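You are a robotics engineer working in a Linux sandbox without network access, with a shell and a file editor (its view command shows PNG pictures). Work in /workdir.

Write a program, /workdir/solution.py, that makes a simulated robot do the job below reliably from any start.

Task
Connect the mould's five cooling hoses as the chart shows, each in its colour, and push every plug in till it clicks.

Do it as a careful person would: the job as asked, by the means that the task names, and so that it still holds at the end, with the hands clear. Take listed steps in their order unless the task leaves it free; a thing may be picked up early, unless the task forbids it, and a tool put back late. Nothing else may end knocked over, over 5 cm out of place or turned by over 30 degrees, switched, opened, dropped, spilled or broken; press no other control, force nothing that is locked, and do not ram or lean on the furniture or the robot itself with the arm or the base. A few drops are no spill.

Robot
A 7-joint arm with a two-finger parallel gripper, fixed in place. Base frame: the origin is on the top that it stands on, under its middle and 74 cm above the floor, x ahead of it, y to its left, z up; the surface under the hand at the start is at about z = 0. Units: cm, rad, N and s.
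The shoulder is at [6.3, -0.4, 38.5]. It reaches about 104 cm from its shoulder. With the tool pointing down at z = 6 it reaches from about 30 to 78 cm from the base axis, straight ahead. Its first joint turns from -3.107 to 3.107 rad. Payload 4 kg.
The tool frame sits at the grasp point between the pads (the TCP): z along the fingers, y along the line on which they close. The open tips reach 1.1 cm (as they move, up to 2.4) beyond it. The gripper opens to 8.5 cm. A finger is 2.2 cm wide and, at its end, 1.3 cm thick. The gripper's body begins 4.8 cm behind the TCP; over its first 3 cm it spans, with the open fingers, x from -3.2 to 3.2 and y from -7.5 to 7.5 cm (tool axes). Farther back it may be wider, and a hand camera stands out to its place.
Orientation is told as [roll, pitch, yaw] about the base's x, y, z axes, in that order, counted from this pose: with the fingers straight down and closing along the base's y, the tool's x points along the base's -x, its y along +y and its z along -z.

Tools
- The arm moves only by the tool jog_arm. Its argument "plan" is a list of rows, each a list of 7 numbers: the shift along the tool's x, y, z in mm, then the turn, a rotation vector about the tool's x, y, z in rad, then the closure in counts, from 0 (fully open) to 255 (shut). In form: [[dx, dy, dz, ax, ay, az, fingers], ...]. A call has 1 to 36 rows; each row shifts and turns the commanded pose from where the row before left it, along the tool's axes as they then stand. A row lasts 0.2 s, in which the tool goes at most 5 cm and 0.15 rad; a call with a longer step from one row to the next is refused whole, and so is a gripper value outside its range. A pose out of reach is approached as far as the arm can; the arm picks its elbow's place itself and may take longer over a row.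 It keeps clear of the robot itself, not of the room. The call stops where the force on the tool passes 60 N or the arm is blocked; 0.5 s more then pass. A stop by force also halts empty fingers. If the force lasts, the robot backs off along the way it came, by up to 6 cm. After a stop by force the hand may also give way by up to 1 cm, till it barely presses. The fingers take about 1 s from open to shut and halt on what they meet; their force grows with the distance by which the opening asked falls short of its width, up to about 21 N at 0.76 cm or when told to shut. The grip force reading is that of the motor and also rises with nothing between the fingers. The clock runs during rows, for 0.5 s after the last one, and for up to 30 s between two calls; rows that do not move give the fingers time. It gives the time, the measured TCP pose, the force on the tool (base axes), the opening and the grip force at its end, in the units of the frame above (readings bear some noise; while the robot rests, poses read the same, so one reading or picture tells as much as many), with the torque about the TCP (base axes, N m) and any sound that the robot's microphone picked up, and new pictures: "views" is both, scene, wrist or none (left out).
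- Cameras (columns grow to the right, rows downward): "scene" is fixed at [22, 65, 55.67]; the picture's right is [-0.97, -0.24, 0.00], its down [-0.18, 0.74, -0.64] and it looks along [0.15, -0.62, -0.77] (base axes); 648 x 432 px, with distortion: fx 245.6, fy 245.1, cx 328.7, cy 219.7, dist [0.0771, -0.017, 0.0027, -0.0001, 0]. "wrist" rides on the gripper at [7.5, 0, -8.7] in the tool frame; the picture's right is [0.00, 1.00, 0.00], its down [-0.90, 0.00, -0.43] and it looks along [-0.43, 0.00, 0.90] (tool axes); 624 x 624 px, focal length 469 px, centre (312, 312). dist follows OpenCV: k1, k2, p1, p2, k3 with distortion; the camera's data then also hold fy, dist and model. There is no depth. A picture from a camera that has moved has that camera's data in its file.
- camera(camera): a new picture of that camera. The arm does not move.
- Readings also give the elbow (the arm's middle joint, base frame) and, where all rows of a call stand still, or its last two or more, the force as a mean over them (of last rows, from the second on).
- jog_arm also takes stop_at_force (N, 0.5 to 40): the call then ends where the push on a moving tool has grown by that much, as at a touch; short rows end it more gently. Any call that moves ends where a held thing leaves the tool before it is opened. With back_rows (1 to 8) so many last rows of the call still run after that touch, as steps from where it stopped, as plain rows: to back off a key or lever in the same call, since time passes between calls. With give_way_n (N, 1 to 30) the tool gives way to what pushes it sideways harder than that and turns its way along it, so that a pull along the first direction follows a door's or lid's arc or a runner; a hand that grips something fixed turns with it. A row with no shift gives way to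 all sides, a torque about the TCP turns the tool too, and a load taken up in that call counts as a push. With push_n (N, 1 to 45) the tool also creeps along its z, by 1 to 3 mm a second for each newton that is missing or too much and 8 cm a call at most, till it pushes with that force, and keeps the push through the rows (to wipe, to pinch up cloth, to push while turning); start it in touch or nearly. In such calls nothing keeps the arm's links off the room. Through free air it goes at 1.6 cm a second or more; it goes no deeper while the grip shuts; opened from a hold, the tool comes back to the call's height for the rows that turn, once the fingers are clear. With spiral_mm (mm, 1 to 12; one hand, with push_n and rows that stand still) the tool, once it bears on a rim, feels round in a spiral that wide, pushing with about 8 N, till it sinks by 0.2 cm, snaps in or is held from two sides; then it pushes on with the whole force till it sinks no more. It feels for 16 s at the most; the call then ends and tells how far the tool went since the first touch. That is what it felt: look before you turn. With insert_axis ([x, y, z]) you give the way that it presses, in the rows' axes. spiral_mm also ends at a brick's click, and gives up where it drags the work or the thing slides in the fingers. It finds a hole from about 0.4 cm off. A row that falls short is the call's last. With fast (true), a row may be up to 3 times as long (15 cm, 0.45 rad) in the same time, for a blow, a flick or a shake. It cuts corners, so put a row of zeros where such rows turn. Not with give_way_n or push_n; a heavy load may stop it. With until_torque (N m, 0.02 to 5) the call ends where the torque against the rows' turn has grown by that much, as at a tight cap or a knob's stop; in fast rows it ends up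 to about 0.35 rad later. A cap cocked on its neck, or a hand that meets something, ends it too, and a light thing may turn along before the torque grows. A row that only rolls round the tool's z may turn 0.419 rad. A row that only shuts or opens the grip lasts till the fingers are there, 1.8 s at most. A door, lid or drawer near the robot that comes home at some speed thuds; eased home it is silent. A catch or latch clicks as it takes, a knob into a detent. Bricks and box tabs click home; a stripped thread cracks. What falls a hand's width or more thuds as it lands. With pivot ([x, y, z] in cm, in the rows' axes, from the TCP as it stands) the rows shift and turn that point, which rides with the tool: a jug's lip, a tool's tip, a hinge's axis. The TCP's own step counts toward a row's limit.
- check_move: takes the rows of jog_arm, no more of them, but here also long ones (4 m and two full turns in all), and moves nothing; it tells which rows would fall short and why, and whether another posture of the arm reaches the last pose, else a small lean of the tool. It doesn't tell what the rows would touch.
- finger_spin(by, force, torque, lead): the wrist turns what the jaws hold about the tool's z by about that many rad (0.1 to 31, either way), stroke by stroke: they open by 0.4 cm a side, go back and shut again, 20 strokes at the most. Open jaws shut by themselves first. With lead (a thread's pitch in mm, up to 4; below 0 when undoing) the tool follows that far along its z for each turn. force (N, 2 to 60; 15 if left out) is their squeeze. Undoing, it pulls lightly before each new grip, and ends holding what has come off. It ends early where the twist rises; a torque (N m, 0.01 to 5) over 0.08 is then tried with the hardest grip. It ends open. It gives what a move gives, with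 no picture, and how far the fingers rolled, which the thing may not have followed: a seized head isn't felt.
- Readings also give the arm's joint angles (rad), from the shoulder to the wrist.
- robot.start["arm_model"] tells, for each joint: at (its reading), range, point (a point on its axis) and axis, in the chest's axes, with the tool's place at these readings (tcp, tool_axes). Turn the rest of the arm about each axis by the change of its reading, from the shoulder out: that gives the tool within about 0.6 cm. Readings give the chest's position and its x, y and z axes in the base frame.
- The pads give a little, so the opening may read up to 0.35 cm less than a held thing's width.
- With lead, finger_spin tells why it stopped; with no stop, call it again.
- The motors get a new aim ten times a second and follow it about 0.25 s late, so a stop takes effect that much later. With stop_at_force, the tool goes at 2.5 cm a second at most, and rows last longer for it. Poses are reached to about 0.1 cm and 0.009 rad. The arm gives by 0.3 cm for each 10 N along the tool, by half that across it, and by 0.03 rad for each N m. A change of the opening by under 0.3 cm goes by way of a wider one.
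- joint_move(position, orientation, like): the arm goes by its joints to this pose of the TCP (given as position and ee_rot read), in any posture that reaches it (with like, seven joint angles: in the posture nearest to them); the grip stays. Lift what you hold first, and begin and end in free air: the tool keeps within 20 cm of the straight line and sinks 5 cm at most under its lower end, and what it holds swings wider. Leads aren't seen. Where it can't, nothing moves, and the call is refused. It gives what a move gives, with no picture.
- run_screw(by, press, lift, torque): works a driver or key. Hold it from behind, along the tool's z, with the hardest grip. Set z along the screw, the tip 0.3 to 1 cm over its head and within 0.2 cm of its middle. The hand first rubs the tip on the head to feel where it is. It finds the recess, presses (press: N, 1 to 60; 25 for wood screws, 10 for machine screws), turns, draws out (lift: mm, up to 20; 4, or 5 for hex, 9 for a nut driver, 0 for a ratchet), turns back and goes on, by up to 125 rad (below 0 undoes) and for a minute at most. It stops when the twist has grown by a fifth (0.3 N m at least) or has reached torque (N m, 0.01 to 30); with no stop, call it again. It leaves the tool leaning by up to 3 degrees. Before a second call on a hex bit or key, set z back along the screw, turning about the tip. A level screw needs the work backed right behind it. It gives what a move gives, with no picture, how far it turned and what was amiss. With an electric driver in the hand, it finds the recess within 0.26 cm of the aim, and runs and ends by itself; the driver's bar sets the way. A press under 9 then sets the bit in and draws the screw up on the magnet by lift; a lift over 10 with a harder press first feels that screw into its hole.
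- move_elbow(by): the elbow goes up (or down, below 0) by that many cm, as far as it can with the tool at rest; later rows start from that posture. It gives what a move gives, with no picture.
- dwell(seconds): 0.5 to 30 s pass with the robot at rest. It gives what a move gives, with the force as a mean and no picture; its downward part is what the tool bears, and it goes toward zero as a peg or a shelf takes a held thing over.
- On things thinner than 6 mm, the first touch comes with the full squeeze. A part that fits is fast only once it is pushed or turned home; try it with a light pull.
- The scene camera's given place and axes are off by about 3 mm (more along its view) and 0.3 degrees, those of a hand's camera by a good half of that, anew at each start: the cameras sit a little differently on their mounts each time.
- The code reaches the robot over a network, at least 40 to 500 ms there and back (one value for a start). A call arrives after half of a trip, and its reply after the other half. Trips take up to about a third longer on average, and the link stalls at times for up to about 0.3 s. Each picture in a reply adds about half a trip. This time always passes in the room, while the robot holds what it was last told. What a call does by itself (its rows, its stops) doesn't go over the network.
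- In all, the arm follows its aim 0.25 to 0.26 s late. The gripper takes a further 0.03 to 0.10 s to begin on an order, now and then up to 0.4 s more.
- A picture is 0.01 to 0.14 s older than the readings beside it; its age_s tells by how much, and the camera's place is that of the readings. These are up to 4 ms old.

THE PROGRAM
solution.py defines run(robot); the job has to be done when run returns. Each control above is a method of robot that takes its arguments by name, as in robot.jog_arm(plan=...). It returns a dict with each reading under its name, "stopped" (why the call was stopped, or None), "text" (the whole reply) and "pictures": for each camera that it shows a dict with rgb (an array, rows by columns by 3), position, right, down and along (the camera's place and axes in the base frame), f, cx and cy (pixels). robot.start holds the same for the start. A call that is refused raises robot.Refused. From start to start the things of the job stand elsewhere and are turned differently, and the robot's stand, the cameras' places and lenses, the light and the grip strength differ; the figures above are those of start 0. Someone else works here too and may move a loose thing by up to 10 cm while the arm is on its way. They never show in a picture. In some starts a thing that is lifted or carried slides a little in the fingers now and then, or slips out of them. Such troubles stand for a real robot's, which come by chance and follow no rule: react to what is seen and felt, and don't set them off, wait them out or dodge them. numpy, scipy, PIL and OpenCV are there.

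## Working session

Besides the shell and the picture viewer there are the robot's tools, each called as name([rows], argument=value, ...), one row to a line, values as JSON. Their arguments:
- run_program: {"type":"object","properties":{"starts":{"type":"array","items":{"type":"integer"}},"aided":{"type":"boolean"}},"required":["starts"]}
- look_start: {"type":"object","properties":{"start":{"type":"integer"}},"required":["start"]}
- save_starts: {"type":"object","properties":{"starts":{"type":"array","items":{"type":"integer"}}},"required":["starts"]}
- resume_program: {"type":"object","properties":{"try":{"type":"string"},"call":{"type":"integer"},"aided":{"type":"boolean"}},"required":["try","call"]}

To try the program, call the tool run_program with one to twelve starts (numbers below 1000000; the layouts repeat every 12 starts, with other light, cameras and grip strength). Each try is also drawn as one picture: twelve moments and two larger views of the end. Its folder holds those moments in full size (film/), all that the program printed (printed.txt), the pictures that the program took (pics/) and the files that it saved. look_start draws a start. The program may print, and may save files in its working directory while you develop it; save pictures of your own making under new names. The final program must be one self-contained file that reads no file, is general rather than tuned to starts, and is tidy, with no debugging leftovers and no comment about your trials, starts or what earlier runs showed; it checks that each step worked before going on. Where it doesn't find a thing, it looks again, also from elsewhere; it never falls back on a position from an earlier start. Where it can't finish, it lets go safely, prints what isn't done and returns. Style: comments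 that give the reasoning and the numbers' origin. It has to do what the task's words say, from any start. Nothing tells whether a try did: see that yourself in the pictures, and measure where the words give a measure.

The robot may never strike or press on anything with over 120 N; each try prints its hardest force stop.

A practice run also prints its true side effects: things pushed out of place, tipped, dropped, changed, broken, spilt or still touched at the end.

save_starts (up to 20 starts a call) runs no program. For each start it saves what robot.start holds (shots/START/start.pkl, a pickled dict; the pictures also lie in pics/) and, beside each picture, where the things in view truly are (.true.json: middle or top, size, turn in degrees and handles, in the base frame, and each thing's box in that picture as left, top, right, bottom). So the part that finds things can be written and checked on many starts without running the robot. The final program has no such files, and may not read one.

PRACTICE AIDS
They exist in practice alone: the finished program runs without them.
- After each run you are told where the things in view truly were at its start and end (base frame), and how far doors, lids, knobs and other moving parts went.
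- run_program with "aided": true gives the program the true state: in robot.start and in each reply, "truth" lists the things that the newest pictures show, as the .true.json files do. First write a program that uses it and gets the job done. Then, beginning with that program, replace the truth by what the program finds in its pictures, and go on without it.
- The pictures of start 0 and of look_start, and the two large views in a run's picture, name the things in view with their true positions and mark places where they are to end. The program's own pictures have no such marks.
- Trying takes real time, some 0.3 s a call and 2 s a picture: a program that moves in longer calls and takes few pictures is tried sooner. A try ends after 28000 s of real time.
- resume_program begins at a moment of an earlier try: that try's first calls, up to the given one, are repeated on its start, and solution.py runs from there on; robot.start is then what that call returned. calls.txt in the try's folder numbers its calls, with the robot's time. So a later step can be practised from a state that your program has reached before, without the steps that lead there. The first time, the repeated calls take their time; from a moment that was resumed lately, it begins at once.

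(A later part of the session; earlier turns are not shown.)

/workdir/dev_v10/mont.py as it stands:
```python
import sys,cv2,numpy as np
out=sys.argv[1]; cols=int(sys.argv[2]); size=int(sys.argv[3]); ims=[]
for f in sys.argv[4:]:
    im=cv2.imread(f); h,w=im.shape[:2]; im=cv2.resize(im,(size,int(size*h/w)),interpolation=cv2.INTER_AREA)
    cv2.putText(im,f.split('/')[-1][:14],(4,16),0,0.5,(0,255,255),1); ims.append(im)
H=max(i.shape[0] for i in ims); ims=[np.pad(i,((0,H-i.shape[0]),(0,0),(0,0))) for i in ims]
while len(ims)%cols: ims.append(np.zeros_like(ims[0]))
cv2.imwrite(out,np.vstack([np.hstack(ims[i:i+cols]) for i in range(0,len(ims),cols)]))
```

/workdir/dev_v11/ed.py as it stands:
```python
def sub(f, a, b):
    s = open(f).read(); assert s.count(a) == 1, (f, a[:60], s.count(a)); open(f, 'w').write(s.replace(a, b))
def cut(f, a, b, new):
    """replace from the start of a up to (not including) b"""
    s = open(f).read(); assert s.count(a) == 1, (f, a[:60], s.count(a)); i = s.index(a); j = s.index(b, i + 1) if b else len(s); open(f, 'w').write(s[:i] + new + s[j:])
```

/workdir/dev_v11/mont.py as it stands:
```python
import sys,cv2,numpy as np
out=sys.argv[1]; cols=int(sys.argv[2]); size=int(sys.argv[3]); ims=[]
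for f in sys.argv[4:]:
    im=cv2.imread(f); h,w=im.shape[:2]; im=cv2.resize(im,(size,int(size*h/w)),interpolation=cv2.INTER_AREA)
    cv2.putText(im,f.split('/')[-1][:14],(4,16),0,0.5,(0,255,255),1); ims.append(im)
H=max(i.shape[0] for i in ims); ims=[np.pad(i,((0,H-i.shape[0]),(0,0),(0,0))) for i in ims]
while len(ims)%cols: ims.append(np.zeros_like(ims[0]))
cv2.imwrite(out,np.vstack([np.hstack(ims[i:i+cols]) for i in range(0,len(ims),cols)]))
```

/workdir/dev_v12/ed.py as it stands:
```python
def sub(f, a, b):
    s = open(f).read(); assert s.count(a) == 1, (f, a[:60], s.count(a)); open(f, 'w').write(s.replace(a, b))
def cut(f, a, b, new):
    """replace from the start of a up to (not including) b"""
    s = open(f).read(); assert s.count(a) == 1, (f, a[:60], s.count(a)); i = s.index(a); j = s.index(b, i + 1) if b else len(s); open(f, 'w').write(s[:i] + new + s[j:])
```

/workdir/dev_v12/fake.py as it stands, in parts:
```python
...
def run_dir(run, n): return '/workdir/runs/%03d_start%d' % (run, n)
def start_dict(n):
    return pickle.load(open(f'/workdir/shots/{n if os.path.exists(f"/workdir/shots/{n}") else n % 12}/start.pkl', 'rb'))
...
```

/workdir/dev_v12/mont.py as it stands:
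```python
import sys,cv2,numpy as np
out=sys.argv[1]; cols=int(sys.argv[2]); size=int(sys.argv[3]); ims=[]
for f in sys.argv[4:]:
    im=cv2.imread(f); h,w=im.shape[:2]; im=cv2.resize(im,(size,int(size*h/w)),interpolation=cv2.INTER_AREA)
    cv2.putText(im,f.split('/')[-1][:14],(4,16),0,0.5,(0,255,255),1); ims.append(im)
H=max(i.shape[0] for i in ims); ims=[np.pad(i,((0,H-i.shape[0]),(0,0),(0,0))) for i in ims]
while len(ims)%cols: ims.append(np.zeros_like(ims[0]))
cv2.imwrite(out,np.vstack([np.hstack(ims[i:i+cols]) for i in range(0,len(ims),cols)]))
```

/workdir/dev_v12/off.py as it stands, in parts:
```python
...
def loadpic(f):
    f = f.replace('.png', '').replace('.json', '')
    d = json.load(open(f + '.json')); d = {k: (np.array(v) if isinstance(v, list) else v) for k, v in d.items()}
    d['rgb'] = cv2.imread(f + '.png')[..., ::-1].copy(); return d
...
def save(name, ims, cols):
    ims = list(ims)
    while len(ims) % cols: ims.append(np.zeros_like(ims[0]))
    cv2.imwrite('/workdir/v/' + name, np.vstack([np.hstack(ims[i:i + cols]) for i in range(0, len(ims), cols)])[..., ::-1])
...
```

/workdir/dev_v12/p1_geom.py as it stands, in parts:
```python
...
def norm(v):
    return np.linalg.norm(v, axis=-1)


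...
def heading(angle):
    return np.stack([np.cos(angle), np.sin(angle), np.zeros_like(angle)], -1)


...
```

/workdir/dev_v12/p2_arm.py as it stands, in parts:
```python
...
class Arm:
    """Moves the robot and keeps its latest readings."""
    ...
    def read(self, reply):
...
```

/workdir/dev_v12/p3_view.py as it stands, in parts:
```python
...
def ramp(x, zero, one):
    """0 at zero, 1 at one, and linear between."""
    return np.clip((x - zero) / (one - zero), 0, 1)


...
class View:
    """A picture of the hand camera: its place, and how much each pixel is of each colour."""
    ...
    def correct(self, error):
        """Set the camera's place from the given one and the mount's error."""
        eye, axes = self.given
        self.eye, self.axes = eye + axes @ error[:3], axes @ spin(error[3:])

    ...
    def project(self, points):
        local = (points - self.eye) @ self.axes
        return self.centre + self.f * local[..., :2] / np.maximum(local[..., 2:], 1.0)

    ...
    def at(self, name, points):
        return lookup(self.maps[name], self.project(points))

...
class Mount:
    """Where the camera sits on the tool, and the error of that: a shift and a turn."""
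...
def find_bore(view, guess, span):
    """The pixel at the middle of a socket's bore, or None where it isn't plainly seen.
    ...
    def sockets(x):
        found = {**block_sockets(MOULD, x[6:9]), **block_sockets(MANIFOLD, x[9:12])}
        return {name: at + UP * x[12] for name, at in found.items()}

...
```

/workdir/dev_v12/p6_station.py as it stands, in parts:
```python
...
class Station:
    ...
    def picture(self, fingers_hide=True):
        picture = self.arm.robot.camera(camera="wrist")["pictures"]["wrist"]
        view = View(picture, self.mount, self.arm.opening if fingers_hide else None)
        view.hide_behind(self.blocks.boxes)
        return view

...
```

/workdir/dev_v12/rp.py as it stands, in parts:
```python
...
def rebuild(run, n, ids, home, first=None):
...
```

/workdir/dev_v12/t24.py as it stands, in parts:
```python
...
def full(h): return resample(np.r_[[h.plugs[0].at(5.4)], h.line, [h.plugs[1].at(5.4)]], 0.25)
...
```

```bash
cd /workdir; grep camera runs/055_start192/calls.txt | awk '{printf "%s:%s ", $1,$2}'; echo; python3 dev/mont.py v/a.png 4 400 $(ls runs/055_start192/pics/*wrist.png | sort -t/ -k4 -n | tail -8); cat dev/p3_view.py | head -120
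```

```text
5:8.8 10:16.7 13:20.6 17:30.3 22:38.7 25:42.4 31:53.4 33:57.5 36:68.2 40:73.4 44:79.5 52:109.5 55:113.8 66:136.4 81:176.0 84:181.2 87:185.3 91:193.3 93:197.1 97:202.8 102:210.8 107:230.1 109:232.9 119:250.2 134:288.6 137:294.0 140:298.1 144:306.2 146:311.0 150:316.8 155:324.6 163:345.4 166:349.5 175:370.5 190:410.2 193:414.0 197:423.5 202:431.7 207:445.4 211:451.6 215:459.3 224:480.0 226:483.4 236:503.5 251:542.5 254:547.8 257:551.8 261:559.9 263:564.0 267:569.7 272:577.6 277:603.7 279:606.3 291:629.0 308:671.4 311:677.3 314:681.3 318:689.5 320:693.4 324:699.1 329:706.9 366:779.7 369:783.5 373:793.0 378:801.1 383:814.6 387:821.1 391:828.9 397:842.3 401:847.5 410:865.9 425:905.6 428:909.5 432:918.9 437:927.2 442:940.2 446:946.7 450:954.4 457:972.1 460:976.6 470:998.1 484:1036.2 487:1041.5 490:1045.6 494:1053.7 496:1057.7 500:1063.4 505:1071.3 511:1085.6 513:1088.5 522:1104.7 536:1142.2 539:1147.4 542:1151.5 546:1159.7 548:1163.8 552:1169.5 557:1177.3 563:1189.5 566:1194.7 569:1198.8 573:1206.9 575:1211.1 579:1217.0 584:1224.8 590:1236.7 593:1241.9 596:1246.0 600:1254.2 602:1256.9 606:1262.7 611:1270.5 

# ---------------------------------------------------------------- pictures

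def ramp(x, zero, one):
    """0 at zero, 1 at one, and linear between."""
    return np.clip((x - zero) / (one - zero), 0, 1)


def lookup(image, uv):
    """Bilinear values of an image at pixel positions; 0 outside it."""
    # remap takes no more than 32767 positions to a row, so they are folded into rows of 1024.
    flat = np.zeros((-(-uv[..., 0].size // 1024) * 1024, 2), np.float32)
    flat[:uv[..., 0].size] = np.clip(uv.reshape(-1, 2), -9, 9999)
    values = cv2.remap(image, flat.reshape(-1, 1024, 2), None, cv2.INTER_LINEAR)
    return values.reshape(len(flat), -1)[:uv[..., 0].size].reshape(uv.shape[:-1] + image.shape[2:])


class View:
    """A picture of the hand camera: its place, and how much each pixel is of each colour."""

    def __init__(self, picture, mount, opening):
        self.given = (np.array(picture["position"], float), Rotation.from_matrix(
            np.column_stack([picture["right"], picture["down"], picture["along"]])).as_matrix())
        self.f = picture["f"]
        self.age = picture.get("age_s")  # DEBUG
        self.centre = np.array([picture["cx"], picture["cy"]]) - 0.5
        self.size = np.array(picture["rgb"].shape[1::-1])
        self.correct(mount.error)
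        self.open, self.sight = self.clear_of_fingers(mount, opening), None
        rgb = cv2.GaussianBlur(picture["rgb"].astype(np.float32), (0, 0), 0.6) / 255
        # The bench is grey, so the weakly coloured pixels tell the cast and the exposure.
        top = rgb.max(2)
        grey = (top - rgb.min(2) < 0.22 * top) & (top > 0.2) & (self.open > 0)
        unclipped = rgb[grey & (top < 0.95)]
        cast = np.median(unclipped, axis=0) if len(unclipped) > 500 else np.full(3, 0.6, np.float32)
        # Their median is the bench's brightness. Where that is clipped, it is 1.2 times the lower quartile.
        lower, level = np.percentile(rgb[grey].mean(1), [25, 50]) if grey.sum() > 500 else (0.5, 0.6)
        level = max(level, 1.2 * lower) if level > 0.95 else level
        self.rgb = np.minimum(rgb * (cast.mean() / cast), np.maximum(rgb, cast.mean() / cast.max()))
        r, g, b = np.moveaxis(self.rgb, -1, 0)
        # Colours are ratios to the strongest channel, so that shade doesn't change them. Each ramp
        # lies between the value of the grey steel and that of the thing's own surface.
        top = self.rgb.max(2) + 0.04
        red = ramp((r - np.maximum(g, b)) / top, 0.22, 0.46)
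        # Where blue is clipped, green tells it: on a blue hose it exceeds red by 0.4 as much at most.
        blue = ramp(np.maximum(b - r, (rgb[..., 2] > 0.97) * (g - r) / 0.4) / top, 0.26, 0.52)
        brass = ramp((np.minimum(r, 1.15 * g) - b) / top, 0.09, 0.26) * ramp(g / (r + 0.01), 0.5, 0.66)
        black = ramp(top / level, 0.74, 0.5) * (1 - np.maximum(np.maximum(red, blue), brass))
        self.maps = {"red": red, "blue": blue, "black": black, "brass": brass}
        for name, image in self.maps.items():
            self.maps[name] = (image * self.open).astype(np.float32)
        # Brass as round blobs, with the highlights on it filled in.
        filled = cv2.morphologyEx(self.maps["brass"], cv2.MORPH_CLOSE, np.ones((7, 7)))
        self.maps["fitting"] = cv2.GaussianBlur(filled, (0, 0), 2.5)

    def correct(self, error):
        """Set the camera's place from the given one and the mount's error."""
        eye, axes = self.given
        self.eye, self.axes = eye + axes @ error[:3], axes @ spin(error[3:])

    def clear_of_fingers(self, mount, opening):
        """1 where the fingers leave the picture free; all of it if the opening is None."""
        mask = np.ones(self.size[::-1], np.uint8)
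        balls = HAND_BALLS[:0] if opening is None else np.r_[finger_balls(opening), HAND_BALLS[:2]]
        for (x, y, depth), radius in zip((balls[:, :3] - mount.place) @ mount.axes, balls[:, 3]):
            if depth > 4:
                u, v = self.centre + self.f * np.array([x, y]) / depth
                cv2.circle(mask, (int(u), int(v)), int(self.f * (radius + 0.4) / depth), 0, -1)
        return mask.astype(np.float32)

    def depth(self, points):
        return (points - self.eye) @ self.axes[:, 2]

    def project(self, points):
        local = (points - self.eye) @ self.axes
        return self.centre + self.f * local[..., :2] / np.maximum(local[..., 2:], 1.0)

    def rays(self, uv):
        xy = (np.asarray(uv, float) - self.centre) / self.f
        return unit(np.concatenate([xy, np.ones_like(xy[..., :1])], -1) @ self.axes.T)

    def on_level(self, uv, z):
        ray = self.rays(uv)
        return self.eye + ray * (z - self.eye[2]) / np.minimum(ray[..., 2:], -0.05)

    def at(self, name, points):
        return lookup(self.maps[name], self.project(points))

    def hide_behind(self, blocks):
        """Note for each pixel how deep the camera sees before it meets one of the blocks."""
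        rays = self.rays(np.stack(np.meshgrid(*(np.arange(1, n, 3) for n in self.size)), -1))
        far = np.full(rays.shape[:2], 999.0)
        for centre, half, axes, _ in blocks:
            faces = (np.array([-half, half]) - (self.eye - centre) @ axes) / (rays @ axes + 1e-9)[..., None, :]
            enter, leave = faces.min(-2).max(-1), faces.max(-2).min(-1)
            far = np.where((enter < leave) & (enter > 0), np.minimum(far, enter), far)
        self.sight = cv2.resize((far * (rays @ self.axes[:, 2])).astype(np.float32), tuple(self.size),
                                interpolation=cv2.INTER_NEAREST)

    def shows(self, points, uv=None):
        """1 for points that are in the picture and not hidden by a finger or a block."""
        uv = self.project(points) if uv is None else uv
        seen = lookup(self.open, uv)
        return seen if self.sight is None else seen * (self.depth(points) < lookup(self.sight, uv) + 0.3)


class Mount:
    """Where the camera sits on the tool, and the error of that: a shift and a turn."""

    def __init__(self, arm, picture):
        self.place = arm.R.T @ (np.array(picture["position"]) - arm.p)
        axes = np.column_stack([picture["right"], picture["down"], picture["along"]])
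        self.axes = Rotation.from_matrix(arm.R.T @ axes).as_matrix()
        self.error = np.zeros(6)

    def poses(self, eyes, targets, downs):
        """Tool poses that aim the camera at the targets, the picture's foot towards downs."""
        along = unit(targets - eyes)
        down = across(downs, along)
        R = np.stack([np.cross(down, along), down, along + 0 * down], -1) @ self.axes.T
```

View /workdir/v/a.png

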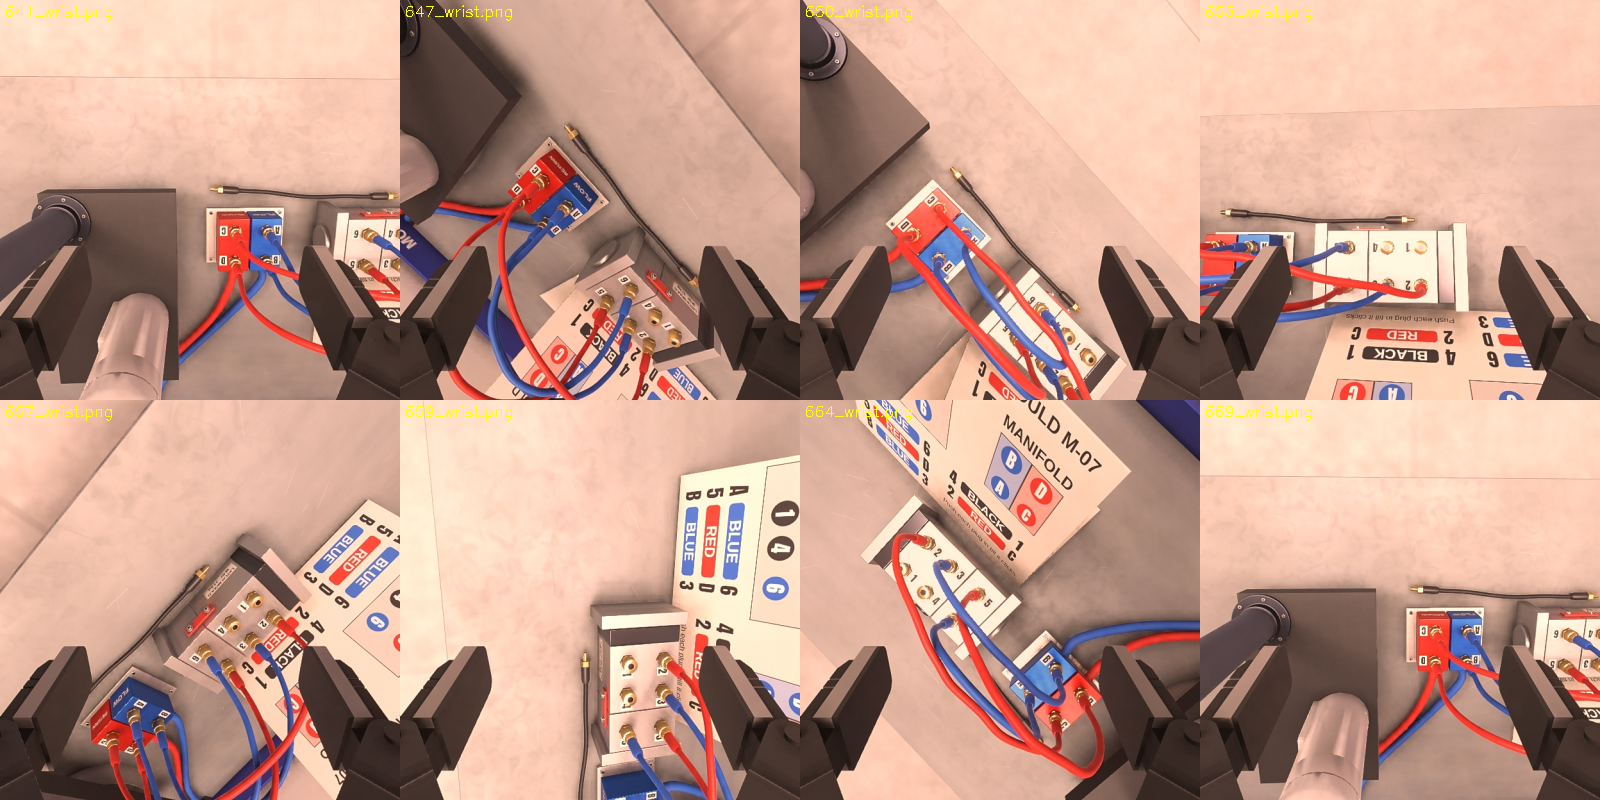

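save_starts(starts=[192,195])

```text
shots/192: start.pkl, pics/000_scene.true.json, pics/000_wrist.true.json
shots/195: start.pkl, pics/000_scene.true.json, pics/000_wrist.true.json
```

```bash
cd /workdir; cat > /tmp/c.py <<'EOF'
import glob,cv2,numpy as np,re,os
rows=[]
for d in sorted(glob.glob('runs/0*_start*')):
    fs=sorted(glob.glob(d+'/pics/*wrist.png'), key=lambda f:int(os.path.basename(f).split('_')[0]))
    if len(fs)<8: continue
    n=int(d.split('start')[1]); out=[]
    for f in fs[1:5]:
        rgb=cv2.imread(f)[::3,::3,::-1][:120].astype(np.float32)/255; top=rgb.max(2); sat=(top-rgb.min(2))/(top+1e-3)
        old=rgb[(sat<0.22)&(top>0.2)&(top<0.95)]; new=rgb[(sat<0.45)&(top>0.2)&(top<0.95)]
        if len(old)<50 or len(new)<50: continue
        o=np.median(old,0); w=np.median(new,0)
        out.append(np.r_[o/o.mean(),w/w.mean(),len(old)/len(new),np.mean(top>0.95),w.mean()])
    if out: rows.append((n,np.mean(out,0)))
rows=dict(rows); print(len(rows))
for n,r in sorted(rows.items(),key=lambda x:x[1][6])[:14]: print(n,np.round(r,2))
print('most clipped'); 
for n,r in sorted(rows.items(),key=lambda x:-x[1][7])[:4]: print(n,np.round(r,2))
print('darkest'); 
for n,r in sorted(rows.items(),key=lambda x:x[1][8])[:4]: print(n,np.round(r,2))
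EOF
python3 /tmp/c.py
```

```text
187
192 [1.07 0.95 0.98 1.19 0.95 0.85 0.03 0.39 0.68]
49 [1.1  0.99 0.91 1.1  0.99 0.91 0.88 0.5  0.78]
142 [0.89 1.01 1.09 0.89 1.01 1.09 0.91 0.31 0.75]
133 [0.98 1.   1.02 0.98 1.   1.02 0.94 0.68 0.69]
126 [0.94 1.01 1.06 0.94 1.01 1.05 0.94 0.19 0.67]
65 [1.08 1.02 0.9  1.08 1.02 0.9  0.95 0.15 0.74]
32 [0.99 1.01 1.   1.   1.01 1.   0.95 0.06 0.62]
150 [0.96 0.99 1.05 0.96 0.99 1.05 0.95 0.04 0.72]
200 [1.   1.   1.   1.   1.   1.   0.96 0.08 0.66]
186 [0.95 1.   1.06 0.95 1.   1.06 0.96 0.23 0.7 ]
188 [1.03 1.01 0.96 1.03 1.01 0.96 0.96 0.06 0.63]
77 [0.95 1.   1.05 0.96 1.   1.05 0.96 0.32 0.75]
104 [0.97 1.01 1.01 0.97 1.01 1.01 0.96 0.06 0.64]
78 [0.95 0.99 1.06 0.95 0.99 1.06 0.96 0.18 0.77]
most clipped
133 [0.98 1.   1.02 0.98 1.   1.02 0.94 0.68 0.69]
49 [1.1  0.99 0.91 1.1  0.99 0.91 0.88 0.5  0.78]
123 [1.   1.   1.   1.   1.   1.01 0.97 0.47 0.84]
54 [0.99 1.   1.02 0.99 1.   1.02 0.97 0.42 0.77]
darkest
116 [0.96 1.   1.04 0.96 1.   1.04 0.96 0.   0.56]
115 [1.01 1.   1.   1.01 1.   1.   0.98 0.   0.59]
167 [1.01 1.01 0.98 1.01 1.01 0.98 0.97 0.02 0.61]
129 [0.97 1.01 1.02 0.98 1.01 1.02 0.97 0.03 0.61]
```

```bash
cd /workdir; cat > /tmp/mp.py <<'EOF'
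exec(open('/workdir/dev/fake.py').read())
import sys
ims=[]
for spec in sys.argv[1:]:
    run,n,k=map(int,spec.split(','))
    s=start_dict(n); arm=Arm(types.SimpleNamespace(start=s)); mount=Mount(arm,s['pictures']['wrist'])
    fs=sorted(glob.glob(run_dir(run,n)+'/pics/*wrist.png'), key=lambda f:int(os.path.basename(f).split('_')[0]))
    v=View(loadpic(fs[k]),mount,8.5); m=v.maps
    lab=np.clip(0.75-0.75*m['black'][...,None]+m['red'][...,None]*[.25,-.75,-.75]+m['blue'][...,None]*[-.75,-.75,.25]+m['brass'][...,None]*[-.75,.25,-.75],0,1)
    ims+=[cv2.resize((np.clip(x,0,1)*255).astype(np.uint8),(400,400),interpolation=cv2.INTER_AREA) for x in (v.rgb,lab)]
save('a.png',ims,4)
EOF
python3 /tmp/mp.py 55,192,-7 55,192,-6 55,192,-5 55,192,-4
```

```text
(no output)
```

View /workdir/v/a.png

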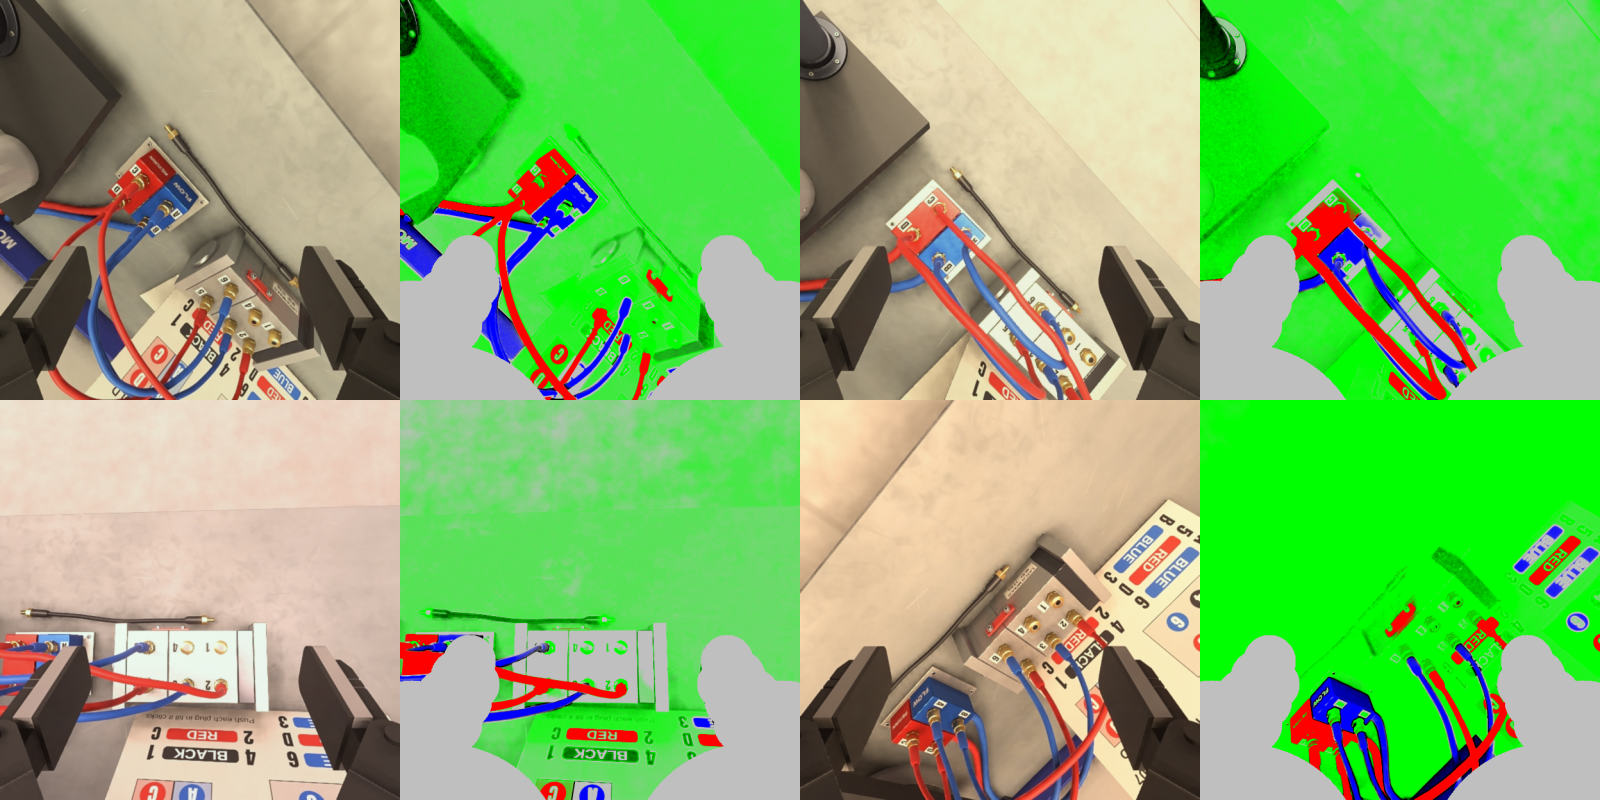

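```bash
cd /workdir; cat > /tmp/e.py <<'EOF'
from ed import *
sub('p3_view.py', """class View:
""", """def saturation(rgb):
    return 1 - rgb.min(-1) / (rgb.max(-1) + 1e-3)


def colour_cast(pixels):
    \"\"\"The gains that the light and the camera give to grey pixels. Clipped ones don't tell.\"\"\"
    pixels = pixels[(pixels.max(1) > 0.2) & (pixels.max(1) < 0.95)]
    middle = np.median(pixels, axis=0) if len(pixels) > 500 else np.ones(3, np.float32)
    return middle / middle.mean()


class View:
""")
sub('p3_view.py', """        top = rgb.max(2)
        grey = (top - rgb.min(2) < 0.22 * top) & (top > 0.2) & (self.open > 0)
        unclipped = rgb[grey & (top < 0.95)]
        cast = np.median(unclipped, axis=0) if len(unclipped) > 500 else np.full(3, 0.6, np.float32)
""", """        grey = (saturation(rgb / mount.cast) < 0.22) & (rgb.max(2) > 0.2) & (self.open > 0)
        cast = colour_cast(rgb[grey])
""")
sub('p3_view.py', """        self.rgb = np.minimum(rgb * (cast.mean() / cast), np.maximum(rgb, cast.mean() / cast.max()))
""", """        self.rgb = np.minimum(rgb / cast, np.maximum(rgb, 1 / cast.max()))  # what is clipped stays white
""")
sub('p3_view.py', """        blue = ramp(np.maximum(b - r, (rgb[..., 2] > 0.97) * (g - r) / 0.4) / top, 0.26, 0.52)
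""", """        clipped = (rgb[..., 2] > 0.97) & (rgb[..., 0] < 0.9)
        blue = ramp(np.maximum(b - r, clipped * (g - r) / 0.4) / top, 0.26, 0.52)
""")
sub('p3_view.py', """    \"\"\"Where the camera sits on the tool, and the error of that: a shift and a turn.\"\"\"
""", """    \"\"\"Where the camera sits on the tool, the error of that (a shift and a turn), and its rough colour cast.\"\"\"
""")
sub('p3_view.py', """        self.error = np.zeros(6)
""", """        self.error = np.zeros(6)
        # Most of the first picture is grey, which a strong cast saturates to 0.3; a hose has over 0.5.
        rgb = picture["rgb"].astype(np.float32) / 255
        self.cast = colour_cast(rgb[saturation(rgb) < 0.5])
""")
EOF
(cd dev; PYTHONPATH=. python3 /tmp/e.py); python3 /tmp/mp.py 55,192,-7 55,192,-6 55,192,-5 55,192,-4
cat > /tmp/c.py <<'EOF'
exec(open('/workdir/dev/off.py').read())
rows={}
for d in sorted(glob.glob('/workdir/runs/0*_start*')):
    fs=sorted(glob.glob(d+'/pics/*wrist.png'), key=lambda f:int(os.path.basename(f).split('_')[0]))
    if len(fs)<30: continue
    n=int(d.split('start')[1])
    if n in rows: continue
    L=lambda f: cv2.imread(f)[...,::-1].astype(np.float32)/255
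    rgb=L(fs[0]); prior=colour_cast(rgb[saturation(rgb)<0.5]); out=[]
    for f in fs[1:30:3]:
        rgb=cv2.GaussianBlur(L(f),(0,0),.6)[:400:2,::2]
        old=colour_cast(rgb[saturation(rgb)<0.22]); new=colour_cast(rgb[saturation(rgb/prior)<0.22])
        out.append(np.r_[abs(new-prior).max(),abs(new-old).max()])
    rows[n]=np.r_[np.max(out,0),prior]
print(len(rows))
for k in (0,1):
    for n,r in sorted(rows.items(),key=lambda x:-x[1][k])[:6]: print(k,n,np.round(r,3))
EOF
OMP_NUM_THREADS=1 python3 /tmp/c.py
```

```text
183
0 167 [0.1  0.   1.02 1.01 0.98]
0 107 [0.1  0.01 1.01 0.98 1.01]
0 77 [0.09 0.02 0.94 1.   1.06]
0 35 [0.08 0.   1.   1.   1.  ]
0 146 [0.08 0.   0.95 0.99 1.05]
0 134 [0.08 0.   0.99 0.99 1.01]
1 192 [0.02 0.19 1.19 0.95 0.86]
1 65 [0.07 0.07 1.08 1.02 0.9 ]
1 125 [0.08 0.06 1.07 1.01 0.93]
1 50 [0.03 0.02 0.95 1.   1.04]
1 77 [0.09 0.02 0.94 1.   1.06]
1 101 [0.07 0.02 0.99 1.01 1.  ]
```

View /workdir/v/a.png

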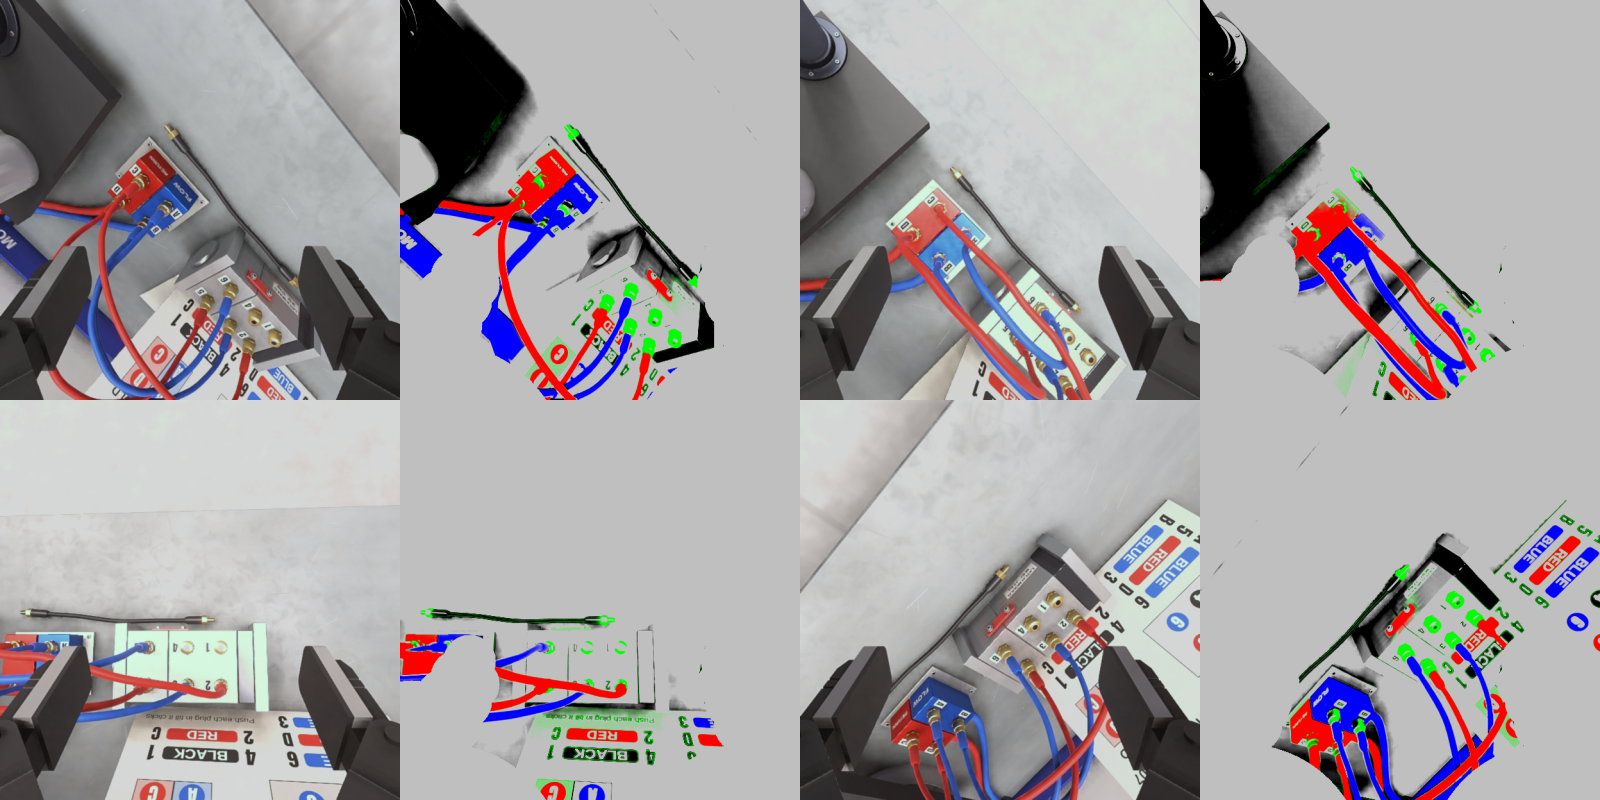

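```bash
cd /workdir; cat > /tmp/s.py <<'EOF'
import sys; A=sys.argv[1:]; sys.argv=['x']
exec(open('/workdir/dev/rp.py').read())
log=lambda *a:None; log_hoses=lambda *a:None
rng=np.random.default_rng(0)
T={'none':{},'warm':dict(g=(1.22,.95,.8)),'cold':dict(g=(.8,1,1.22)),'green':dict(g=(.92,1.12,.92)),'magenta':dict(g=(1.06,.88,1.06)),
   'dark':dict(g=(.55,)*3),'bright':dict(g=(1.3,)*3),'coldbright':dict(g=(1.0,1.2,1.4)),'warmbright':dict(g=(1.4,1.15,1.0)),'blur':dict(s=1.3),'grain':dict(n=.035),'flat':dict(gam=.75)}
lp=loadpic; sd=start_dict
def tr(rgb):
    x=rgb.astype(np.float32)/255; t=CUR
    x=x**t.get('gam',1)*np.array(t.get('g',(1,1,1)))
    if 's' in t: x=cv2.GaussianBlur(x,(0,0),t['s'])
    if 'n' in t: x=x+rng.normal(0,t['n'],x.shape)
    return (np.clip(x,0,1)*255).astype(np.uint8)
def loadpic(f):
    d=lp(f); d['rgb']=tr(d['rgb']); return d
def start_dict(n):
    s=sd(n); s['pictures']['wrist']['rgb']=tr(cv2.imread(run_dir(RUN,n)+'/pics/000_wrist.png')[...,::-1]); return s
for spec in A:
    RUN,n,*names=spec.split(','); RUN=int(RUN); n=int(n)
    cams=[int(l.split()[0]) for l in open(run_dir(RUN,n)+'/calls.txt') if 'camera' in l]
    base=None
    for name in names or T:
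        CUR=T[name]
        try: job,views=rebuild(RUN,n,cams[:7],'')
        except Exception as e: print(n,name,'EXC',repr(e)); continue
        st=job.station; S=np.array(list(st.sockets.values())); P=np.array([p.at(2.7) for h in st.hoses for p in h.plugs])
        if base is None: base=S,P
        print(n,name,'sock %.2f'%norm(S-base[0]).max(),'plug %.2f'%cKDTree(P).query(base[1])[0].max(),' '.join('%s%.2f/%.2f'%(h.colour[:3],h.price,min(p.score for p in h.plugs)) for h in st.hoses),flush=True)
EOF
export OMP_NUM_THREADS=1; (python3 /tmp/s.py 55,192,none 55,200 > /tmp/s1.txt 2>&1 & python3 /tmp/s.py 52,188,none 55,197 > /tmp/s2.txt 2>&1; wait); cat /tmp/s1.txt /tmp/s2.txt
```

```text
192 none sock 0.00 plug 0.00 red0.18/0.78 red0.40/0.00 blu0.29/0.35 blu0.18/0.67 bla0.29/0.56
200 none sock 0.00 plug 0.00 red0.13/0.90 red0.21/0.61 blu0.17/0.85 blu0.15/0.86 bla0.24/0.67
200 warm sock 0.01 plug 2.03 red0.14/0.89 red0.31/0.38 blu0.18/0.78 blu0.16/0.83 bla0.25/0.66
200 cold sock 0.01 plug 2.00 red0.14/0.89 red0.30/0.39 blu0.13/0.84 blu0.19/0.80 bla0.24/0.67
200 green sock 0.00 plug 0.05 red0.14/0.90 red0.21/0.61 blu0.13/0.86 blu0.18/0.83 bla0.23/0.67
200 magenta sock 0.00 plug 0.03 red0.14/0.90 red0.22/0.60 blu0.15/0.86 blu0.17/0.84 bla0.26/0.67
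200 dark sock 0.01 plug 0.04 red0.15/0.90 red0.22/0.60 blu0.19/0.83 blu0.13/0.85 bla0.23/0.68
200 bright sock 0.01 plug 0.08 red0.13/0.88 red0.21/0.58 blu0.15/0.83 blu0.19/0.78 bla0.24/0.65
200 coldbright sock 0.01 plug 0.33 red0.15/0.89 red0.24/0.57 blu0.15/0.85 blu0.19/0.79 bla0.25/0.67
200 warmbright sock 0.01 plug 0.10 red0.16/0.86 red0.23/0.56 blu0.20/0.74 blu0.16/0.80 bla0.24/0.65
200 blur sock 0.03 plug 0.07 red0.14/0.88 red0.23/0.58 blu0.17/0.82 blu0.20/0.79 bla0.24/0.62
200 grain sock 0.00 plug 0.05 red0.15/0.90 red0.21/0.60 blu0.19/0.83 blu0.17/0.84 bla0.23/0.66
200 flat sock 0.01 plug 0.12 red0.16/0.89 red0.25/0.57 blu0.19/0.78 blu0.24/0.73 bla0.30/0.66
188 none sock 0.00 plug 0.00 red0.15/0.87 red0.20/0.64 blu0.14/0.84 blu0.18/0.83 bla0.24/0.66
197 none sock 0.00 plug 0.00 red0.16/0.89 red0.13/0.86 blu0.22/0.89 blu0.16/0.85 bla0.23/0.71
197 warm sock 0.01 plug 0.03 red0.17/0.87 red0.15/0.84 blu0.25/0.84 blu0.19/0.79 bla0.26/0.69
197 cold sock 0.01 plug 0.05 red0.18/0.86 red0.14/0.84 blu0.24/0.84 blu0.17/0.81 bla0.23/0.71
197 green sock 0.00 plug 0.02 red0.16/0.89 red0.15/0.85 blu0.23/0.88 blu0.16/0.84 bla0.24/0.71
197 magenta sock 0.00 plug 0.02 red0.17/0.89 red0.13/0.85 blu0.23/0.88 blu0.15/0.84 bla0.24/0.71
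197 dark sock 0.00 plug 0.02 red0.17/0.89 red0.13/0.86 blu0.24/0.88 blu0.16/0.84 bla0.24/0.71
197 bright sock 0.01 plug 0.08 red0.17/0.85 red0.16/0.83 blu0.15/0.81 blu0.24/0.84 bla0.26/0.67
197 coldbright sock 1.30 plug 0.09 red0.18/0.87 red0.17/0.83 blu0.25/0.84 blu0.16/0.82 bla0.24/0.71
197 warmbright sock 0.01 plug 0.05 red0.20/0.83 red0.16/0.80 blu0.25/0.81 blu0.19/0.77 bla0.25/0.67
197 blur sock 0.01 plug 0.08 red0.16/0.86 red0.15/0.85 blu0.25/0.85 blu0.18/0.80 bla0.27/0.66
197 grain sock 0.00 plug 0.02 red0.18/0.87 red0.14/0.85 blu0.23/0.88 blu0.14/0.85 bla0.26/0.68
197 flat sock 0.01 plug 0.05 red0.19/0.86 red0.15/0.84 blu0.29/0.80 blu0.22/0.75 bla0.29/0.65
```

```bash
cd /workdir; sed -n '/^def find_bore/,$p' dev/p3_view.py; sed -i 's/^log=lambda \*a:None; log_hoses/log=(print if os.environ.get("V") else lambda *a:None); log_hoses/' /tmp/s.py; V=1 OMP_NUM_THREADS=1 python3 /tmp/s.py 55,197,none,coldbright,bright 55,192,none
```

```text
def find_bore(view, guess, span):
    """The pixel at the middle of a socket's bore, or None where it isn't plainly seen.

    Seen square on, a bore mirrors the lamp; only those that show dark are used."""
    rim = heading(np.linspace(0, 2 * math.pi, 24, endpoint=False))
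    if view.shows(guess + 1.3 * rim).min() < 0.9:
        return None
    k = np.linspace(-span, span, 2 * int(span / 0.05) + 1)
    centres = guess + np.stack(np.meshgrid(k, k, [0.0]), -1).reshape(-1, 1, 3)
    # The bore's radius is 0.42 cm: one ring of samples lies inside it, one on the brass round it.
    inside, outside = (lookup(view.rgb[..., 0], view.project(centres + r * rim)) for r in (0.25, 0.62))
    best = (np.percentile(outside, 15, axis=1) - np.percentile(inside, 85, axis=1)).argmax()
    dark, light, middle = np.median(inside[best]), np.percentile(outside[best], 15), centres[best, 0]
    if light < 1.4 * dark + 0.05 or view.at("brass", middle + 0.7 * rim).mean() < 0.35:
        return None
    # Along each spoke, the edge is where the bore has turned half as light as its surround.
    radii = np.linspace(0.2, 0.62, 22)
    for _ in range(2):
        spokes = lookup(view.rgb[..., 0], view.project(middle + radii[:, None, None] * rim))
        level = (spokes - dark) / np.maximum(spokes[-4:].mean(0) - dark, 0.05)
        edge = radii[0] + (radii[1] - radii[0]) * ramp(level, 0.7, 0.3).sum(0)
        middle = middle + 2 * (edge[:, None] * rim).mean(0)
    return view.project(middle) if edge.std() < 0.05 and abs(edge.mean() - BORE_RADIUS) < 0.1 else None


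def calibrate(views, mould, manifold):
    """Fit the camera's mounting error and both blocks' poses to the bores in all views.

    Gives the error, the poses, the sockets, and the name of each sighted bore that fits."""
    def sockets(x):
        found = {**block_sockets(MOULD, x[6:9]), **block_sockets(MANIFOLD, x[9:12])}
        return {name: at + UP * x[12] for name, at in found.items()}

    def misses(x, marks):
        for view in views:
            view.correct(x[:6])
        at = sockets(x)
        return np.array([views[i].project(at[name]) - uv for i, name, uv in marks]).reshape(-1, 2)

    # The mount is said to be off by about 0.2 cm and 0.003 rad; that holds what the views leave free.
    spread = np.r_[[0.25] * 3, [0.005] * 3, [99] * 6, 0.15]
    x = first = np.r_[np.zeros(6), mould, manifold, 0.0]
    for span in (1.0, 0.4):
        marks = [(i, name, uv) for i, view in enumerate(views) for name, at in sockets(x).items()
                 for uv in [find_bore(view, at, span)] if uv is not None]
        x = least_squares(lambda y: np.r_[misses(y, marks).ravel() / 0.5, (y - first) / spread], x,
                          loss="soft_l1", x_scale=np.minimum(spread, 0.1)).x
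        off = norm(misses(x, marks))
    fitting = [name for (_, name, _), miss in zip(marks, off) if miss < 2.0]  # 2 px are 0.13 cm there
    log('calibrate', len(marks), len(fitting), 'rms %.2f' % np.sqrt(np.mean(np.minimum(off, 2) ** 2)), 'err', x[:3], x[3:6] * 1000, 'dz %.2f' % x[12])
    return x[:6], x[6:9], x[9:12], sockets(x), fitting

calibrate 38 38 rms 0.16 err [-0.04  0.07 -0.03] [ 1.26  1.3  -1.14] dz -0.01
197 none sock 0.00 plug 0.00 red0.16/0.89 red0.13/0.86 blu0.22/0.89 blu0.16/0.85 bla0.23/0.71
calibrate 14 14 rms 0.09 err [-0.05  0.04  0.05] [ 0.37  1.59 -1.19] dz 0.02
197 coldbright sock 1.30 plug 0.09 red0.18/0.87 red0.17/0.83 blu0.25/0.84 blu0.16/0.82 bla0.24/0.71
calibrate 38 38 rms 0.14 err [-0.05  0.07 -0.  ] [ 1.12  1.43 -1.17] dz -0.01
197 bright sock 0.01 plug 0.08 red0.17/0.85 red0.16/0.83 blu0.15/0.81 blu0.24/0.84 bla0.26/0.67
calibrate 41 41 rms 0.24 err [ 0.27 -0.    0.11] [-0.23 -0.4   0.27] dz 0.01
192 none sock 0.00 plug 0.00 red0.18/0.78 red0.40/0.00 blu0.29/0.35 blu0.18/0.67 bla0.29/0.56
```

```bash
cd /workdir; cat > /tmp/s3.py <<'EOF'
import sys; sys.argv=['x']
src=open('/tmp/s.py').read().split('for spec in A:')[0]; exec(src)
RUN,n=55,197; cams=[int(l.split()[0]) for l in open(run_dir(RUN,n)+'/calls.txt') if 'camera' in l]
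CUR=T['none']; job,views=rebuild(RUN,n,cams[:7],''); S=job.station.sockets; err=job.station.mount.error
CUR=T['coldbright']; job,views=rebuild(RUN,n,cams[:7],''); ims=[]
rim = heading(np.linspace(0, 2 * math.pi, 24, endpoint=False))
for v in views:
    v.correct(err)
    print(' '.join('%s%s%.2f'%(k,'+' if find_bore(v,at,.4) is not None else '-',v.at('brass',at+.7*rim).mean()) for k,at in S.items()))
    u,w=np.int32(v.project(S['4'])); im=np.pad((np.clip(v.rgb,0,1)*255).astype(np.uint8),((100,100),(100,100),(0,0)))[max(w,0):w+200,max(u,0):u+200]
    ims.append(cv2.resize(im,(360,360)))
save('a.png',ims,4)
EOF
OMP_NUM_THREADS=1 python3 /tmp/s3.py
```

```text
5-0.47 3-0.62 2-0.72 6-0.56 4-0.62 1+0.68 D-0.64 B-0.48 C-0.67 A-0.50
5+0.82 3+0.76 2+0.67 6+0.76 4+0.77 1+0.74 D+0.90 B+0.80 C+0.78 A+0.75
5-0.00 3-0.00 2-0.40 6-0.04 4-0.59 1+0.76 D+0.60 B-0.56 C-0.58 A-0.46
5+0.62 3+0.61 2-0.60 6-0.55 4-0.58 1-0.51 D-0.00 B+0.60 C-0.00 A+0.58
5+0.88 3+0.87 2+0.82 6+0.83 4+0.81 1+0.79 D+0.93 B+0.93 C+0.97 A+0.86
5+0.76 3+0.72 2+0.72 6+0.68 4+0.63 1+0.64 D-0.86 B+0.91 C-0.13 A+0.75
5-0.83 3-0.85 2+0.85 6-0.84 4-0.83 1+0.83 D-0.00 B+0.70 C-0.00 A-0.70
```

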